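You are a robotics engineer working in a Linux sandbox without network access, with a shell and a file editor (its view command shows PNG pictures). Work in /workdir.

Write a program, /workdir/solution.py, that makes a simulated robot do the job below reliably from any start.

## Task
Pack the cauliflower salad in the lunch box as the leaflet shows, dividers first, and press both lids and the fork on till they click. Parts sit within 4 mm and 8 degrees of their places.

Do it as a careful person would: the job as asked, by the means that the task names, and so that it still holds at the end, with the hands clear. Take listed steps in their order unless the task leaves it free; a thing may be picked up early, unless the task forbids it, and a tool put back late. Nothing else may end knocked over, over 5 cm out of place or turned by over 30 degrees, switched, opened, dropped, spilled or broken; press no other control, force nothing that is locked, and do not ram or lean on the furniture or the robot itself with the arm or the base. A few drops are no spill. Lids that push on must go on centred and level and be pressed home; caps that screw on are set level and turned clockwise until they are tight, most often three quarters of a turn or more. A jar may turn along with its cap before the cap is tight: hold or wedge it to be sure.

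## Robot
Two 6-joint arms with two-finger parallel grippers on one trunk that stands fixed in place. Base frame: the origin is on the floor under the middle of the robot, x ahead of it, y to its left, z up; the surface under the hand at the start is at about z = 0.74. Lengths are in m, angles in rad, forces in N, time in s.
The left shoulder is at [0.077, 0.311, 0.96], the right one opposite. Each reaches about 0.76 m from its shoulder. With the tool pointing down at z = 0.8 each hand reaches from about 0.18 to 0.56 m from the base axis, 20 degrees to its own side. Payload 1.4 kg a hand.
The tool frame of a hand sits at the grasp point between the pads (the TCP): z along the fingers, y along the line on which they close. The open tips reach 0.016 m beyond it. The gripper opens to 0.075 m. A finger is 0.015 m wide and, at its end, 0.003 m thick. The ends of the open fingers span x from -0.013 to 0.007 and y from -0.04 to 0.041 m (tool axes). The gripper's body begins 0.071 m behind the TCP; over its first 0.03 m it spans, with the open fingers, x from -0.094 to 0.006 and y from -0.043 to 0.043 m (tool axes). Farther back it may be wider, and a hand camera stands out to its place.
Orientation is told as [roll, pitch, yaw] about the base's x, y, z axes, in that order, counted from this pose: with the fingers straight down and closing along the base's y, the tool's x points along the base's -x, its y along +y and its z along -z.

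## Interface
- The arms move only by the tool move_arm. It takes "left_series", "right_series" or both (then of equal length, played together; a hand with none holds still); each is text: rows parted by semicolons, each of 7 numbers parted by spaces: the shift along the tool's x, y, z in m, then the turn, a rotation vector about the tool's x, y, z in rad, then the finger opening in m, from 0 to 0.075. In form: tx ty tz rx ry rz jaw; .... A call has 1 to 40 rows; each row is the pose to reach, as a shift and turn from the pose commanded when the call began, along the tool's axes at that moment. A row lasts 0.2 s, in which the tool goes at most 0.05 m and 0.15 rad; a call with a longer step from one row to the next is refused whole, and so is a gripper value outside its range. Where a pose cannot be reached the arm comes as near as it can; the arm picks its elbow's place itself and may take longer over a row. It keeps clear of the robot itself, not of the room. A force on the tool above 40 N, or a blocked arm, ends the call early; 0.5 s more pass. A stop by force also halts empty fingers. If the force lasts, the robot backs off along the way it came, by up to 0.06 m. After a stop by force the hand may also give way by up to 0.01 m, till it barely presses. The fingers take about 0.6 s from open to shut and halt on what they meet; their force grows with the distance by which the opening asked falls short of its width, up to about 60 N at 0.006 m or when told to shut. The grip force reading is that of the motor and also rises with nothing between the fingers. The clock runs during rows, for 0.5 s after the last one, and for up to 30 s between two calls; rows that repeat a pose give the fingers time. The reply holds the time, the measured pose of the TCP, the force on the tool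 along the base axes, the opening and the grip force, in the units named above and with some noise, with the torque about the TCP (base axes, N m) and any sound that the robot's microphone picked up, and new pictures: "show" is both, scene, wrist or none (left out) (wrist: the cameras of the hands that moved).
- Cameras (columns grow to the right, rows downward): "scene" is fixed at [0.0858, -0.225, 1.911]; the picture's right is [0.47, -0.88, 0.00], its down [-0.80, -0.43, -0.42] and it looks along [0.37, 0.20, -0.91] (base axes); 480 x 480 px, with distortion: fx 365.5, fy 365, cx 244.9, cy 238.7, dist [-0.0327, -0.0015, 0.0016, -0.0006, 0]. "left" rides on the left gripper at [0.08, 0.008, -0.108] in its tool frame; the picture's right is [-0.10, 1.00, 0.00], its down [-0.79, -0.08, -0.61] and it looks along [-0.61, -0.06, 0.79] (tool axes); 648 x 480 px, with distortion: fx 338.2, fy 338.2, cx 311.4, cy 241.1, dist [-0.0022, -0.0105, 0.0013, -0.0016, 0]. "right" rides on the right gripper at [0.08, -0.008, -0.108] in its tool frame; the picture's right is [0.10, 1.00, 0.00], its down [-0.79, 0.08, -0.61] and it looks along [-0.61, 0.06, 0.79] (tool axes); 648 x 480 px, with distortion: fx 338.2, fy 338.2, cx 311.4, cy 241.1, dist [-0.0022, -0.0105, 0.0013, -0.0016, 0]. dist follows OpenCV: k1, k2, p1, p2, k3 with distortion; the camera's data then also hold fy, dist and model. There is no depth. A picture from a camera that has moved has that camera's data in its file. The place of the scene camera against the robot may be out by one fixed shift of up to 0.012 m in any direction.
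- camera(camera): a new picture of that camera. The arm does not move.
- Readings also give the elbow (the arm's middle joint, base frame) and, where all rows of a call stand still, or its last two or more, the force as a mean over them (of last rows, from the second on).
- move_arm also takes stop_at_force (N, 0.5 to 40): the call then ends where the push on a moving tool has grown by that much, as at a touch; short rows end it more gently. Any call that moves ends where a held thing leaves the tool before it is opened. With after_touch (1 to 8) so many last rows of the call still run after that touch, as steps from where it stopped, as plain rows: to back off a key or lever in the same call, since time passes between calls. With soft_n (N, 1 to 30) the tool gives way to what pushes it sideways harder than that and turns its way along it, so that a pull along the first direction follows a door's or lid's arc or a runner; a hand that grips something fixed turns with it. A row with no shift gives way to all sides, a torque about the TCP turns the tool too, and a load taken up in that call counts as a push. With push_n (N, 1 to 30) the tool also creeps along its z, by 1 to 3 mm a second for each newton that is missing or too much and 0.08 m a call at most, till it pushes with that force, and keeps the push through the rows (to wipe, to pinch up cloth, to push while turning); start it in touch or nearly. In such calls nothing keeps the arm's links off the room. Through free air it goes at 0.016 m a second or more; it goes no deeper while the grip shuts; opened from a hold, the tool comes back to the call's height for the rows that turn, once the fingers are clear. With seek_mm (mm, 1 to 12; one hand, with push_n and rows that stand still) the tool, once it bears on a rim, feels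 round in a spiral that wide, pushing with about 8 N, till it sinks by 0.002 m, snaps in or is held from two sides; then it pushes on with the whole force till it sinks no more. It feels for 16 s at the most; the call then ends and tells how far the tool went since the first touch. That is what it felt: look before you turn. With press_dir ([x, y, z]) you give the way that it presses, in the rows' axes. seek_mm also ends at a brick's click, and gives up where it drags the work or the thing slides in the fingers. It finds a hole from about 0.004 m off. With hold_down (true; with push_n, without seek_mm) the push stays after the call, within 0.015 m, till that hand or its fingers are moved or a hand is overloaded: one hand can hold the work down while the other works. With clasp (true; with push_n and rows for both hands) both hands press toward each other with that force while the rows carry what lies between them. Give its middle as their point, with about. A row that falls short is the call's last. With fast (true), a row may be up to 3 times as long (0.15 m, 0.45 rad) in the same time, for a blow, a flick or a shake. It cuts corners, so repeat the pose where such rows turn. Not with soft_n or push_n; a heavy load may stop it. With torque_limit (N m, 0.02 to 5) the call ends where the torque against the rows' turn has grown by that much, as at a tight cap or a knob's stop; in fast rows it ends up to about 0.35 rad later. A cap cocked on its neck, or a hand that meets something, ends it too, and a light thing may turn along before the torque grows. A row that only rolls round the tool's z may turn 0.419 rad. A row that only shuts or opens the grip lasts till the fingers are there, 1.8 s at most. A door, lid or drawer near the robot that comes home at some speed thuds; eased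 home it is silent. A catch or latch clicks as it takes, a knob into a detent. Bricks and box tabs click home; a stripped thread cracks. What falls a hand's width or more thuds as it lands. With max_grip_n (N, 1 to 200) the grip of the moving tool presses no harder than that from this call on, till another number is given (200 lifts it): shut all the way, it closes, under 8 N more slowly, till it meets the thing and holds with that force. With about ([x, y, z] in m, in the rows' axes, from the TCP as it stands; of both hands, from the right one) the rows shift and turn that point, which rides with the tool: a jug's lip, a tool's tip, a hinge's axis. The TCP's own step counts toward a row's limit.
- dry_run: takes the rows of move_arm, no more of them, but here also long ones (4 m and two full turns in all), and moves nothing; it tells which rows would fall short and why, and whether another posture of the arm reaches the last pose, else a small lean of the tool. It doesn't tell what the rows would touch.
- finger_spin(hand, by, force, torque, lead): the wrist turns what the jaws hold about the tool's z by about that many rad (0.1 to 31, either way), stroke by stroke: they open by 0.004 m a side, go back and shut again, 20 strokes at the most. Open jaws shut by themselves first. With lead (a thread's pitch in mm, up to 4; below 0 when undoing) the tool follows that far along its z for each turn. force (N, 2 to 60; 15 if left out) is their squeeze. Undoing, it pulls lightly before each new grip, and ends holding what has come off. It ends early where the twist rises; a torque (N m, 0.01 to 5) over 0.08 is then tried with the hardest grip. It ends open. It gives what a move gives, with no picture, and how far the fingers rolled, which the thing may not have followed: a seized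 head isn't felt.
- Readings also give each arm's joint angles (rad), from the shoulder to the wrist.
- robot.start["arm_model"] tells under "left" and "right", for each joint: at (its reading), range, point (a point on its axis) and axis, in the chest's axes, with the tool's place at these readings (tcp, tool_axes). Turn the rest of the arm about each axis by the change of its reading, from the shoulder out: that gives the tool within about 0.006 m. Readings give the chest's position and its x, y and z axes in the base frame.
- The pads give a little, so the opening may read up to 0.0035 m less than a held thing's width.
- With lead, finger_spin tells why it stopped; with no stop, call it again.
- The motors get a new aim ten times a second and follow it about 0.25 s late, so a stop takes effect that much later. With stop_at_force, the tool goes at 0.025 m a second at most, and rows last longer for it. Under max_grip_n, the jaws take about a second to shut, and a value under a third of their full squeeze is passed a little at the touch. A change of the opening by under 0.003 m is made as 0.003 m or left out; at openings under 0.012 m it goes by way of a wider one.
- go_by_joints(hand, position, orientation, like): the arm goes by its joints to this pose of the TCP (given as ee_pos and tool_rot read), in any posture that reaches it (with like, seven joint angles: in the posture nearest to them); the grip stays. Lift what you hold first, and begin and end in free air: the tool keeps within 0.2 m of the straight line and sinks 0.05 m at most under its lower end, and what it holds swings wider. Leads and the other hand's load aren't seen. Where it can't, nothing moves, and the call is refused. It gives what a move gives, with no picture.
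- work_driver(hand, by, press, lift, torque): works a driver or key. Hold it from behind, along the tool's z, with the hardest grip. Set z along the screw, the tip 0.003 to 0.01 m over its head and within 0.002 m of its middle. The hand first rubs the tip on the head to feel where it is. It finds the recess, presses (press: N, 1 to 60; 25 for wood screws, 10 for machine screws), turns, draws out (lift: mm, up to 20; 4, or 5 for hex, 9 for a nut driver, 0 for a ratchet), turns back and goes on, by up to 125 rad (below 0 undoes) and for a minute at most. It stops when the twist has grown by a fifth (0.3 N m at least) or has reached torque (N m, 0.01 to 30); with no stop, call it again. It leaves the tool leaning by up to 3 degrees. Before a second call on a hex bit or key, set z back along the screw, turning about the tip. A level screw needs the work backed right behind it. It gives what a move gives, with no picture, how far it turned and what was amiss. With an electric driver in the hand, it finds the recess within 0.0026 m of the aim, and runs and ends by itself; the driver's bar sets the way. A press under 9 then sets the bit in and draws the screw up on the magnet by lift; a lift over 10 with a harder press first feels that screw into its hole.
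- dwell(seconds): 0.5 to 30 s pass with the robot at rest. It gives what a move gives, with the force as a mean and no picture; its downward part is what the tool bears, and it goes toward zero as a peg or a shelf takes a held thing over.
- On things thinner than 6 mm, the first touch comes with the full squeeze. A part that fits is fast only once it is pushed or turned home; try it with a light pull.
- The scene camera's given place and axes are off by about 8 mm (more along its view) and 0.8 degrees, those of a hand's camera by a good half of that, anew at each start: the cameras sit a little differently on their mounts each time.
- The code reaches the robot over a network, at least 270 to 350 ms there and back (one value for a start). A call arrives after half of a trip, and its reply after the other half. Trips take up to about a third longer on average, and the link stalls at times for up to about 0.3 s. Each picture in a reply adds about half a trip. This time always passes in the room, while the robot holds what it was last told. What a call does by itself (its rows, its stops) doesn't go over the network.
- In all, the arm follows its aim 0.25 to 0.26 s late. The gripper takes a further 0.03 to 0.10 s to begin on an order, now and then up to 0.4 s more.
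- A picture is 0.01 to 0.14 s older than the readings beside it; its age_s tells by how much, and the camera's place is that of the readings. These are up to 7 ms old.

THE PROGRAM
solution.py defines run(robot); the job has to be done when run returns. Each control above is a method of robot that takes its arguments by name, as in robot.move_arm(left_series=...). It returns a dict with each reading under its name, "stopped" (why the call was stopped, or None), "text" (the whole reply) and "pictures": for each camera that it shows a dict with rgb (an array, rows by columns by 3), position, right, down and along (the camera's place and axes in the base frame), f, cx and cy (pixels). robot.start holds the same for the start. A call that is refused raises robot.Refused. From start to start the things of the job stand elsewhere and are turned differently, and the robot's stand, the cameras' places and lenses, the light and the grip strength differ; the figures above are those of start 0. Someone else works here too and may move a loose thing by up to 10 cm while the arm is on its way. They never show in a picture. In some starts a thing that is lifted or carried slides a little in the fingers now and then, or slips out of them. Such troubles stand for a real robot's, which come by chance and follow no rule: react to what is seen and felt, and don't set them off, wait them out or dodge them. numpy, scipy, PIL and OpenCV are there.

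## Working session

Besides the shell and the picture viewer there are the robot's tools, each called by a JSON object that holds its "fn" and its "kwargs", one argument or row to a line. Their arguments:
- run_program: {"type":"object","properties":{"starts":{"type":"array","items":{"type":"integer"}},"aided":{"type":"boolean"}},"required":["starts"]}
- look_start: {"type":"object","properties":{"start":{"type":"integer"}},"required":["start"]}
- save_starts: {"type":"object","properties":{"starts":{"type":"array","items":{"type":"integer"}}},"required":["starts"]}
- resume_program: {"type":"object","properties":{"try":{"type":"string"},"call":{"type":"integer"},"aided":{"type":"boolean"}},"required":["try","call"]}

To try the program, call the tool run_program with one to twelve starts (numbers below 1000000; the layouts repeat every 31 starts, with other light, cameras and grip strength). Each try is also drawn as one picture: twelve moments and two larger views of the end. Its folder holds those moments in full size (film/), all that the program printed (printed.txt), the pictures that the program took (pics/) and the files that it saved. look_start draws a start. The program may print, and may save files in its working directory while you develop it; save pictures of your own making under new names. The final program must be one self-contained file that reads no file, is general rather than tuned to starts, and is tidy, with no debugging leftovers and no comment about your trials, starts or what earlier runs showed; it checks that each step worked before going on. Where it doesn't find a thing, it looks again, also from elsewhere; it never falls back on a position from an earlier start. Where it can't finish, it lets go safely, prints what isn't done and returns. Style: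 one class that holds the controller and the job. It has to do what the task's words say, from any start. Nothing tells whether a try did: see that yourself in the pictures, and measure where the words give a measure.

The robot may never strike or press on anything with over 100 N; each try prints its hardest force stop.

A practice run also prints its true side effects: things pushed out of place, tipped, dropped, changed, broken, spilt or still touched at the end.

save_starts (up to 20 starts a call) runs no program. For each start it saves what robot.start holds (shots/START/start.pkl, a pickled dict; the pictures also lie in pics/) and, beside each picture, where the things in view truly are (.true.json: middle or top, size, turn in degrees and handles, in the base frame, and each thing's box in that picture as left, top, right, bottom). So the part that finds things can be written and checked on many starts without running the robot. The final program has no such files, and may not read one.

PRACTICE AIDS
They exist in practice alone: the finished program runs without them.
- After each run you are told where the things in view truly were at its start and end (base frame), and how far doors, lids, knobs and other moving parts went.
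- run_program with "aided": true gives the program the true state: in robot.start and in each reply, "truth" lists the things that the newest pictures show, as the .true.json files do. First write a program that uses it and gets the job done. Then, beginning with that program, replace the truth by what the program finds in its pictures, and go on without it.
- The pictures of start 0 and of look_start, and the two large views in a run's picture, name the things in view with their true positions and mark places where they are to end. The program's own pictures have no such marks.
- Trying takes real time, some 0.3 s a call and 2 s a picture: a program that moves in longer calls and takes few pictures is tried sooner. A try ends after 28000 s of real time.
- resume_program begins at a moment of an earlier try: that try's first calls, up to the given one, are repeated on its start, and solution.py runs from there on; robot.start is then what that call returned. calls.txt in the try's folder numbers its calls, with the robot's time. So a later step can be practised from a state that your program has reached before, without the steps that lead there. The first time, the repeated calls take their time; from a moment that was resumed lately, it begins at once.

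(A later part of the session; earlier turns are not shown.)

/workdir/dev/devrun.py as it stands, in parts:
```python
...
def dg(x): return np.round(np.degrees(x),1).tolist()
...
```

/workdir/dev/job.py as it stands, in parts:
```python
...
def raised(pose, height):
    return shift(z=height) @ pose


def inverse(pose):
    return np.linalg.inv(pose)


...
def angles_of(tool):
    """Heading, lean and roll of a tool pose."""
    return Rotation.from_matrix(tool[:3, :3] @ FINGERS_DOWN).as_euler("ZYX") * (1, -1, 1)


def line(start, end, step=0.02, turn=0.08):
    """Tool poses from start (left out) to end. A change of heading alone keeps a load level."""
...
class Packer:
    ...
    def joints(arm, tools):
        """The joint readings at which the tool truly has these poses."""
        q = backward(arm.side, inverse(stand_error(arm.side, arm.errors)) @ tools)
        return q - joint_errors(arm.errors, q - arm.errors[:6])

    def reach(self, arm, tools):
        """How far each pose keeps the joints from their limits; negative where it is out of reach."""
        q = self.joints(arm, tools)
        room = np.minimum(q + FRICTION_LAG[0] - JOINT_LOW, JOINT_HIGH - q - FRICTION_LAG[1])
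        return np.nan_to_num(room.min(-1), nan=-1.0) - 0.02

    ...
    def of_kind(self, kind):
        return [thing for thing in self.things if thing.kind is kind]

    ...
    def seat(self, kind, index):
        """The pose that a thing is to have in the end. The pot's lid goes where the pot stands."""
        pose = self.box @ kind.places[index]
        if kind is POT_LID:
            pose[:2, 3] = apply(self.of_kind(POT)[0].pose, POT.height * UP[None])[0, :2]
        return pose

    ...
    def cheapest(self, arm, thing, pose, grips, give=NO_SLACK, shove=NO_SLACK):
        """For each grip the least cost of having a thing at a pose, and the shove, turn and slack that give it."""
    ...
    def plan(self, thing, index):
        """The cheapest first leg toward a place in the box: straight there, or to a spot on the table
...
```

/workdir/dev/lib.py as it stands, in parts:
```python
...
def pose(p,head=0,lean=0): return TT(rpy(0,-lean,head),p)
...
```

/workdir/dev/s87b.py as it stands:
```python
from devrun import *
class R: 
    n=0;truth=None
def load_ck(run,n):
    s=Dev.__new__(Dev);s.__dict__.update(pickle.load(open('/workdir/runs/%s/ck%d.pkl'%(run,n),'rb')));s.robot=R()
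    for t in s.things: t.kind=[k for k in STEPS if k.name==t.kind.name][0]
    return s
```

```bash
cd /workdir/dev; awk '/DONE corn cup/{f=1} f' ../runs/038_start65/printed.txt | head -48 | cut -c1-150; cat > s111.py <<'EOF'
from vw import *
from s87b import *
s=load_ck('038_start100',930)
t=s.of_kind(FORK)[0];l=s.plan(t,0);a=l.arm
a.grip=l.hold;a.held=t;t0=t.pose.copy()
start=raised(t.pose@l.hold,HOVER);a.q=s.joints(a,start);t.pose=start@inverse(a.grip)
c,(v,)=s.cheapest(a,t,s.seat(FORK,0),a.grip[None],FORK.slacks[0]);goal=raised(s.seat(FORK,0)@v@a.grip,HOVER)
print(c,dg(angles_of(start)),dg(angles_of(goal)),a.q.round(2),s.joints(a,goal).round(2))
P=line(start,goal,.02,.07);print(s.reach(a,P).round(2))
EOF
OMP_NUM_THREADS=1 python s111.py; awk '/DONE lunch box lid/{f=1} f' ../runs/038_start68/printed.txt | head -12 | cut -c1-150
```

```text
704 DONE corn cup
704 PICK dressing pot [0.319 0.207] right cost0.5 direct
706   confirm dressing 1 sc0.93 seen1.00 d [-1.0, 1.3, 1.4] e[0.4, 1.2, 1.0] t0/0
716   down [-0.7, -1.1, -2.2] [-0.8, -0.3, -0.3] att [45.0, 30.0, 0.0] F [-0.0, -2.0, 2.0]
720   grip sc0.66 seen0.52 w 44.1 d [0.4, 0.1, -0.2] [-0.0, -0.2, 0.0] e[0.5, 0.6, -1.0] t0/2
725   down [0.9, -0.6, 1.1] [0.7, -0.1, -0.1] att [84.0, 29.0, 0.0] F [1.0, 0.0, 2.0]
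725   let go est[0.9, -0.3, 1.1] t0 F [1.0, 0.0, 2.0]
728   confirm dressing 1 sc0.64 seen0.99 d [0.6, -1.0, -0.4] est[0.7, -0.9, -0.4] t0 TRUE[0.6, -1.1, -0.3] t0
728 DONE dressing pot
728 PICK dressing pot lid [0.321 0.282] left cost2.5 [0.3  0.06]
731   confirm dressing 1 sc1.00 seen1.00 d [-0.7, -0.6, 0.6] e[1.4, -0.4, -0.9] t0/0
740   down [1.7, -0.3, 0.1] [-0.5, 0.2, -0.5] att [15.0, 0.0, -0.0] F [1.0, -0.0, 3.0]
   ! 743 move_arm ['stopped in row 17 (left hand): the held thing left the tool; the commanded pose is now the measured one']
745   PUT FAILED
745 STUDY dressing pot lid [0.301 0.059]
751   admit [('dressi', 0.95)] [('dressing pot lid', 'e[-0.4, -0.6, -0.0] t0/180')]
751   studied [0.95] e[27.5, -62.0, 0.0] t0/180
751 PICK dressing pot lid [0.274 0.12 ] right cost0.3 direct
754   confirm dressing 1 sc1.00 seen1.00 d [-0.9, 1.8, 1.6] e[-1.3, 1.2, 1.5] t0/180
766   down [-1.2, -2.8, -6.9] [-0.3, -1.4, 0.4] att [90.0, 0.0, -0.0] F [-3.0, -8.0, 1.0]
770   grip sc0.93 seen0.70 w 51.3 d [0.2, 0.2, -0.9] [-0.0, -0.5, -0.0] e[0.3, -1.4, 1.1] t1/178
785   down [2.6, 0.5, 8.3] [-0.3, -0.8, -0.1] att [84.0, -1.0, 0.0] F [-7.0, -2.0, 6.0]
791   grip sc0.75 seen0.70 w 51.3 d [-0.4, -0.0, -0.1] [-0.0, -0.5, 0.0] e[-0.8, -1.0, -0.6] t0/179
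794   grip sc0.76 seen0.70 w 51.3 d [-0.1, 0.0, 0.1] [-0.0, -0.4, 0.0] e[-0.7, -1.0, -0.1] t0/179
796   down [2.9, 1.5, 8.3] [0.2, -0.4, 0.6] att [84.0, -2.0, 0.0] F [-8.0, -2.0, 6.0]
802   grip sc0.78 seen0.70 w 51.3 d [0.0, -0.0, -0.3] [0.0, -0.6, 0.0] e[-0.4, -1.6, 0.0] t0/179
807   grip sc0.76 seen0.70 w 51.3 d [-0.2, -0.1, 0.3] [-0.0, -0.3, 0.0] e[0.5, -0.9, 0.5] t1/179
812   grip sc0.81 seen0.70 w 51.3 d [0.0, -0.0, 0.0] [-0.0, -0.2, 0.0] e[0.5, -0.8, 0.0] t0/179
814   down [2.2, 0.7, 8.2] [-0.1, -0.9, 0.2] att [84.0, -3.0, 0.0] F [-4.0, -1.0, 5.0]
820   grip sc0.76 seen0.70 w 51.3 d [0.2, -0.0, -0.5] [-0.0, -0.6, -0.0] e[-0.9, -1.5, 0.6] t0/179
825   grip sc0.78 seen0.70 w 51.3 d [-0.1, 0.0, 0.1] [-0.0, -0.4, 0.0] e[0.3, -0.5, 0.1] t1/180
830   grip sc0.73 seen0.70 w 51.3 d [-0.1, 0.0, 0.1] [-0.0, -0.3, 0.0] e[-0.5, -1.0, 0.8] t1/179
832   down [3.1, 0.7, 7.7] [1.2, -0.6, -0.4] att [84.0, -4.0, -0.0] F [-7.0, -2.0, 6.0]
838   grip sc0.79 seen0.70 w 51.1 d [-0.0, -0.0, -0.0] [-0.0, -0.1, 0.0] e[-0.4, -0.6, -0.7] t1/179
843   grip sc0.86 seen0.70 w 51.1 d [-0.2, 0.1, 0.2] [-0.0, -0.4, -0.0] e[0.7, -0.5, 0.9] t1/179
845   down [0.7, -0.9, 3.8] [-0.1, -0.7, 0.1] att [84.0, -4.0, 0.0] F [5.0, 3.0, 8.0]
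850   grip sc0.75 seen0.70 w 51.5 d [0.1, -0.0, -4.2] [0.0, -0.9, -0.0] e[-0.7, 0.1, -1.9] t0/180
850   let go est[1.7, -3.8, 6.4] t0 F [0.0, 0.0, 7.0]
852 PRESS dressing pot lid
855   confirm dressing 1 sc0.68 seen1.00 d [-1.2, 0.3, 2.5] est[-0.5, -0.8, 2.5] t0 TRUE[0.6, -4.2, 9.0] t180
863   down [2.0, 0.6, -0.2] [0.1, -0.4, -0.0] att [114.0, 6.0, 0.0] F [-0.0, 0.0, 2.0]
877   pressed 37 False
877 STUDY dressing pot lid [ 0.468 -0.194]
884   studied [0.36, 0.89] est[1.5, -5.4, 9.3] t1 TRUE[1.5, -5.2, 9.0] t180
884 PICK dressing pot lid [ 0.471 -0.2  ] right cost0.2 direct
886   confirm dressing 1 sc0.92 seen1.00 d [0.3, 0.3, -0.3] est[1.8, -5.0, 9.0] t0 TRUE[1.6, -5.2, 9.0] t180
898   down [-0.6, -0.3, 0.2] [-0.6, -0.3, 0.0] att [84.0, 0.0, -1.0] F [-7.0, -3.0, 0.0]
902   grip sc0.93 seen0.76 w 50.8 d [1.4, 0.3, -0.5] [-0.0, -0.1, -0.0] e[0.0, -0.5, 0.7] t0/178
[0.56] [-123.7, -14.9, 0.0] [87.7, -14.9, -8.3] [-0.87  0.77 -0.14  1.08  0.22  1.26] [-0.17  0.96 -0.74  1.22 -0.26 -1.76]
[ 0.41  0.41  0.4   0.38  0.36  0.34  0.32  0.29  0.25  0.22  0.17  0.13  0.08  0.02 -0.03 -0.1  -0.17 -1.02 -1.02 -1.02 -1.02 -1.02 -1.02 -1.02 -1.02 -1.02 -1.02 -1.02
 -1.02 -1.02 -1.02 -1.02 -1.02 -1.02 -1.02 -1.02 -1.02 -1.02 -1.02 -1.02 -1.02 -1.02 -1.02 -1.02 -1.02 -1.02 -1.02 -1.02 -1.02 -1.02 -1.02 -1.02 -1.02 -1.02 -0.2  -0.06
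  0.03  0.09  0.13  0.17  0.2   0.22  0.23  0.25  0.25  0.25]
792 DONE lunch box lid
792 PICK fork [ 0.371 -0.057] right cost1.0 direct
794   confirm fork 1 sc0.91 seen0.96 d [-0.6, 0.2, -0.7] 
800   down [-0.4, 0.2, 0.1] [-0.5, 0.3, 0.1] att [101.0, -15.0, 0.0] F [1.0, 0.0, 2.0]
805   PUT FAILED
807   PUT FAILED
807   PUT FAILED
809   grip sc0.36 seen0.21 w 13.3 d [0.5, -0.1, 0.8] [-0.0, 0.2, 0.1] 
814   down [-0.4, 0.9, 2.5] [-0.0, -0.1, -0.1] att [90.0, -15.0, -0.0] F [0.0, -0.0, 3.0]
816 STUDY fork [0.328 0.   ]
823   studied [0.89] 
823 PICK fork [0.328 0.002] right cost1.1 direct
```

```bash
cd /workdir/dev && wc -l src/*.py && cat src/a_base.py
```

```text
   302 src/a_base.py
   294 src/b_pics.py
   196 src/c_things.py
   396 src/d_ctrl.py
   213 src/e_find.py
   330 src/f_plan.py
   152 src/g_job.py
  1883 total
"""Packs the cauliflower salad into the lunch box as the leaflet shows.

The arms are soft and their readings are off, so the program first calibrates each arm and hand
camera on the lunch box. It then finds every part in the hand cameras' pictures, plans grips that
are clear of the surroundings, and checks each step by picture, by feel or by its click.

Lengths are in m and angles in rad. A pose is a 4 x 4 matrix; the origin of a thing is the middle
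of its underside. The box's x axis points to its far wall, its y axis away from the cup rings.
"""
from types import SimpleNamespace as Record

import cv2
import numpy as np
from scipy.optimize import least_squares
from scipy.spatial.transform import Rotation

TABLE = 0.74
UP = np.array([0.0, 0.0, 1.0])
OPEN = 0.075
RELAY = 1.5         # the planner's cost of setting a thing down on its way
HOVER = 0.07        # from this far above a grip the hand takes its last look


# ---------------------------------------------------------------------------------- geometry

def frame(rot=np.eye(3), pos=(0.0, 0.0, 0.0)):
    """Poses from rotations and positions, which may both be stacked."""
    shape = np.broadcast_shapes(np.shape(rot)[:-2], np.shape(pos)[:-1])
    pose = np.zeros(shape + (4, 4))
    pose[..., :3, :3], pose[..., :3, 3], pose[..., 3, 3] = rot, pos, 1.0
    return pose


def about(axis, angle):
    """Rotations about the x (0), y (1) or z (2) axis."""
    i, j = (axis + 1) % 3, (axis + 2) % 3
    rot = np.zeros(np.shape(angle) + (3, 3))
    rot[..., axis, axis] = 1.0
    rot[..., i, i] = rot[..., j, j] = np.cos(angle)
    rot[..., j, i], rot[..., i, j] = np.sin(angle), -np.sin(angle)
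    return rot


def level(x, y, z, yaw=0.0):
    return frame(about(2, yaw), (x, y, z))


def shift(x=0.0, y=0.0, z=0.0):
    return frame(pos=(x, y, z))


def raised(pose, height):
    return shift(z=height) @ pose


def inverse(pose):
    return np.linalg.inv(pose)


def apply(pose, points):
    return points @ np.swapaxes(pose[..., :3, :3], -1, -2) + pose[..., None, :3, 3]


def moved(pose, step):
    """The pose shifted by step[:3] and turned about its own origin by the vector step[3:]."""
    return frame(Rotation.from_rotvec(step[3:]).as_matrix() @ pose[:3, :3], pose[:3, 3] + step[:3])


def offset(pose, origin):
    """The step that takes origin to pose: the inverse of moved."""
    turn = Rotation.from_matrix(pose[..., :3, :3] @ np.swapaxes(origin[..., :3, :3], -1, -2))
    return np.concatenate([pose[..., :3, 3] - origin[..., :3, 3], turn.as_rotvec()], -1)


def length(vectors):
    return np.linalg.norm(vectors, axis=-1)


def unit(vectors):
    return vectors / (length(vectors)[..., None] + 1e-12)


def yaw_of(pose):
    return np.arctan2(pose[1, 0], pose[0, 0])


def tilt_of(pose):
    return np.arccos(np.clip(pose[2, 2], -1, 1))


def grid(*axes):
    """All combinations of the values, one to a row."""
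    return np.stack(np.meshgrid(*axes, indexing="ij"), -1).reshape(-1, len(axes)).astype(float)


FINGERS_DOWN = np.diag([-1.0, 1.0, -1.0])


def attitude(heading, lean, roll=0.0):
    """Rotation of the tool; with a lean the fingers point forward along the heading."""
    return about(2, heading) @ about(1, -lean) @ about(0, roll) @ FINGERS_DOWN


def angles_of(tool):
    """Heading, lean and roll of a tool pose."""
    return Rotation.from_matrix(tool[:3, :3] @ FINGERS_DOWN).as_euler("ZYX") * (1, -1, 1)


def line(start, end, step=0.02, turn=0.08):
    """Tool poses from start (left out) to end. A change of heading alone keeps a load level."""
    a, b = angles_of(start), angles_of(end)
    way = end[:3, 3] - start[:3, 3]
    count = int(1.25 * max(length(way) / step, length(b - a) / turn)) + 1
    speed = np.minimum(np.minimum(np.arange(count), np.arange(count)[::-1]) + 0.7, 1 + count / 6)
    share = np.cumsum(speed)[:, None] / speed.sum()
    return frame(attitude(*(a + share * (b - a)).T), start[:3, 3] + share * way)


def solid(pose, size, corner=0.0):
    """An obstacle on this pose: a block, or an upright cylinder if the corners have a radius."""
    half = np.array(size) / 2
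    return Record(pose=pose @ shift(z=half[2]), half=half, corner=corner)


def carried(pose, blocks):
    """Solids that are given in the frame of a pose, in the base frame."""
    return [Record(pose=pose @ block.pose, half=block.half, corner=block.corner) for block in blocks]


def thickened(blocks, point):
    """The solids with each thin wall made thick on the side away from a point, so that a finger
    there cannot seem to reach through it."""
    grown = []
    for block in blocks:
        more = 0.007 * (block.half < 0.002) * (1, 1, 0)
        away = np.sign((block.pose[:3, 3] - point) @ block.pose[:3, :3])
        grown.append(Record(pose=block.pose @ frame(pos=more * away), half=block.half + more, corner=block.corner))
    return grown


def distance(points, block):
    """Signed distance of points from a solid."""
    gap = np.abs((points - block.pose[:3, 3]) @ block.pose[:3, :3]) - block.half
    x, y, z = gap[..., 0] + block.corner, gap[..., 1] + block.corner, gap[..., 2]
    side = np.hypot(np.maximum(x, 0), np.maximum(y, 0)) + np.minimum(np.maximum(x, y), 0) - block.corner
    return np.hypot(np.maximum(side, 0), np.maximum(z, 0)) + np.minimum(np.maximum(side, z), 0)


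def nearest(points, blocks, most):
    """The distance of points from the nearest of the solids, as far as it is less than most."""
    least = np.full(points.shape[:-1], float(most))
    low, high = points.reshape(-1, 3).min(0, initial=9), points.reshape(-1, 3).max(0, initial=-9)
    for block in blocks:
        middle, extent = block.pose[:3, 3], np.abs(block.pose[:3, :3]) @ block.half + most
        if (middle + extent > low).all() and (middle - extent < high).all():
            near = np.abs(points[..., 2] - middle[2]) < extent[2]
            near &= np.abs(points[..., 1] - middle[1]) < extent[1]
            near &= np.abs(points[..., 0] - middle[0]) < extent[0]
            least[near] = np.minimum(least[near], distance(points[near], block))
    return least


def blocked(eye, points, block):
    """Whether the solid lies on the line of sight to each point, and not merely right at the point."""
    start = (eye - block.pose[:3, 3]) @ block.pose[:3, :3]
    way = (points - eye) @ block.pose[:3, :3] + 1e-12
    a, b = (-block.half - start) / way, (block.half - 0.001 * UP - start) / way
    enter, leave = np.minimum(a, b).max(-1), np.maximum(a, b).min(-1)
    if block.corner:
        pace = length(way[:, :2])
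        closest = -(way[:, :2] @ start[:2]) / pace ** 2
        miss = length(start[:2] + closest[:, None] * way[:, :2])
        chord = np.sqrt(np.maximum(block.corner ** 2 - miss ** 2, 0)) / pace
        enter, leave = np.maximum(enter, closest - chord), np.minimum(leave, closest + chord)
    return (enter < leave) & (enter > 0) & (enter < 1 - 0.004 / length(way))


# ---------------------------------------------------------------------------------- the arm

SHOULDER = {"left": np.array([0.06, 0.3, 0.96]), "right": np.array([0.06, -0.3, 0.96])}
UPPER_ARM, FOREARM, WRIST = 0.264, np.array([0.245, 0.0, 0.06]), 0.074
TCP_IN_WRIST = np.array([0.1663, 0.0, -0.044])
TOOL_IN_WRIST = np.array([[0.0, 0.0, 1.0], [0.0, 1.0, 0.0], [-1.0, 0.0, 0.0]])
LINKS = ((2, (0, 0, 0)), (1, (0.02, 0, 0)), (1, (0, 0, UPPER_ARM)), (1, FOREARM), (2, (WRIST, 0, 0)), (0, (0, 0, 0)))
JOINT_LOW = np.array([-2.58, -1.535, -1.03, -1.535, -1.535, -2.059])
JOINT_HIGH = np.array([2.58, 2.059, 1.48, 1.535, 1.535, 2.059])
MIDDLE = np.array([0.0, 0.24, 0.2, 1.13, 0.0, 0.0])
BACKLASH = np.radians([0.155, 0.07, 0.0, 0.08, 0.13, 0.08])
# How far a joint's command must lead it before it moves down (first row) or up.
FRICTION_LAG = np.array([[-9, -35, -19, -21, -18, -15], [9, 25, 13, 21, 18, 15]]) / 1000
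JOINT_STIFFNESS = np.array([80.0, 80.0, 80.0, 10.0, 10.0, 10.0])


def chain(side, q):
    """Tool pose, points on the joints' axes and those axes, for (stacked) joint angles."""
    rot, pos, points, axes = np.eye(3), SHOULDER[side] + 0 * q[..., :3], [], []
    for joint, (axis, link) in enumerate(LINKS):
        pos = pos + rot @ np.array(link)
        rot = rot @ about(axis, q[..., joint])
        points.append(pos)
        axes.append(rot[..., axis])
    return frame(rot @ TOOL_IN_WRIST, pos + rot @ TCP_IN_WRIST), np.stack(points, -2), np.stack(axes, -2)


def forward(side, q):
    return chain(side, q)[0]


def jacobian(side, q, point=None):
    """Motion of a point that rides with the tool (the TCP if none is given) per joint."""
    tool, points, axes = chain(side, q)
    return np.vstack([np.cross(axes, (tool[:3, 3] if point is None else point) - points).T, axes.T])


def backward(side, tool):
    """Joint angles for (stacked) tool poses; NaN where the arm is too short."""
    rot = tool[..., :3, :3] @ TOOL_IN_WRIST.T
    wrist = tool[..., :3, 3] - rot @ TCP_IN_WRIST - SHOULDER[side]
    swing = np.arctan2(wrist[..., 1], wrist[..., 0])
    rot = about(2, -swing) @ rot
    pitch = np.arctan2(-rot[..., 2, 0], rot[..., 0, 0])
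    x = length(wrist[..., :2]) - 0.02 - WRIST * np.cos(pitch)
    z = wrist[..., 2] + WRIST * np.sin(pitch)
    fore = length(FOREARM)
    cosine = (x * x + z * z - UPPER_ARM ** 2 - fore ** 2) / (2 * UPPER_ARM * fore)
    bend = np.arccos(np.where(np.abs(cosine) < 1, cosine, np.nan))
    lift = np.arctan2(x, z) - np.arctan2(fore * np.sin(bend), UPPER_ARM + fore * np.cos(bend))
    elbow = bend - np.arctan2(FOREARM[0], FOREARM[2])
    return np.stack([swing, lift, elbow, pitch - lift - elbow, np.arcsin(np.clip(rot[..., 1, 0], -1, 1)),
                     np.arctan2(-rot[..., 1, 2], rot[..., 1, 1])], -1)


def read_joints(side, reply):
    """Joint angles from a reply, sharpened by the more finely told pose of the tool."""
    a, sign = reply[side + "_joint angles"], 1 if side == "right" else -1
    q = np.array([sign * a[0], a[1], a[3] - np.pi / 2, a[4], sign * (np.pi / 2 - a[5]), sign * a[6]])
    roll, pitch, yaw = reply[side + "_tool_rot"]
    told = frame(attitude(yaw, -pitch, roll), reply[side + "_ee_pos"])
    weight = np.repeat([10.0, 1.7], 3)
    rows = np.vstack([jacobian(side, q) * weight[:, None], np.eye(6)])
    return q + np.linalg.lstsq(rows, np.r_[offset(told, forward(side, q)) * weight, np.zeros(6)], rcond=None)[0]


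def joint_errors(errors, q):
    """True less read joint angles: zero offsets, and sag under the weight of the links."""
    fore = np.cos(q[..., 1] + q[..., 2] - 0.24)
    hand = np.cos(q[..., 1] + q[..., 2] + q[..., 3])
    load = np.zeros(np.shape(q))
    load[..., 3] = 1.35 * hand
    load[..., 2] = load[..., 3] + 5.1 * fore
    load[..., 1] = load[..., 2] + 8.2 * np.sin(q[..., 1])
    return errors[:6] + np.r_[0, errors[17:20], 0, 0] * load


def stand_error(side, errors):
    """The shift and tilt of the arm's foot, given that the TCP is read about right in a middle posture."""
    foot = shift(*SHOULDER[side])
    drift = forward(side, MIDDLE + joint_errors(errors, MIDDLE))[:3, 3] - forward(side, MIDDLE)[:3, 3]
    return moved(foot, np.r_[errors[6:9] - drift, errors[9:11], 0]) @ inverse(foot)


def true_tool(side, errors, q):
    return stand_error(side, errors) @ forward(side, q + joint_errors(errors, q))


def true_mount(mount, errors):
    return moved(mount, errors[11:17])


# Errors of an arm: 6 joint zeros, shift (3) and tilt (2) of its foot, camera mount (6), sag (3).
USUAL_ERRORS = np.r_[np.zeros(17), 0.0008, 0.0, 0.009]
ERROR_SPREAD = np.r_[0.015, 0.015, 0.015, 0.04, 0.04, 0.06, [0.003] * 3, [0.01] * 2, [0.006] * 3, [0.008] * 3, 0.001, 0.001, 0.004]
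FINGERTIP = np.array([0.0065, 0.0015, 0.015])       # the corner that the camera sees, from the pad


def wrist_motor(side, tools):
    """Points on the motor that stands out from the wrist, away from the robot, for (stacked) tool poses."""
    wrist = apply(tools, -TCP_IN_WRIST[None] @ TOOL_IN_WRIST)
    across = unit(np.cross(UP, wrist - SHOULDER[side]))
    axis = unit(np.cross(tools[..., None, :3, 2], across))
    along, around = grid([0.055, 0.091], np.arange(8) * np.pi / 4).T[..., None]
    return wrist + along * axis + 0.031 * (np.cos(around) * across + np.sin(around) * np.cross(axis, across))


def finger(jaw, z):
    """The four corners of a finger's cross-section at each z of the tool frame, in mm."""
    back = np.interp(-z, [-16, 7, 27, 37, 49], [-5, -26, -43, -58, -90])
    thick = np.interp(-z, [-16, 10, 19, 31, 50], [3, 7.5, 11, 16, 25])
    return np.stack([np.c_[x, 500 * jaw + y, z] for x in (0 * z + 7, back) for y in (0 * z, thick)], 1)


def hand_points(jaw):
    """Points on the edges of the fingers, and on the gripper, wrist and camera, in the tool frame."""
    edges = finger(jaw, np.r_[np.arange(16, -50, -3.5), -56]).reshape(-1, 3)
    around = np.linspace(0, 2 * np.pi, 10, endpoint=False)
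    rest = [grid([-94, 6], np.linspace(-1, 1, 9) * max(43, 500 * jaw + 15), [-56, -86]),
            grid(np.linspace(-80, -8, 6), [-43, 43], [-56, -86]),
            (80, 0, -108) + grid([-22, 0, 22], [-26, 0, 26], [-1, 25]) @ about(1, -0.66) * (1, 1, -1)]
    rest += [np.c_[-44 + r * np.cos(around), r * np.sin(around), 0 * around + h]
             for r, h in ((30, -125), (42, -170), (48, -240))]
    return np.vstack([edges, edges * (1, -1, 1)] + rest) / 1000
```

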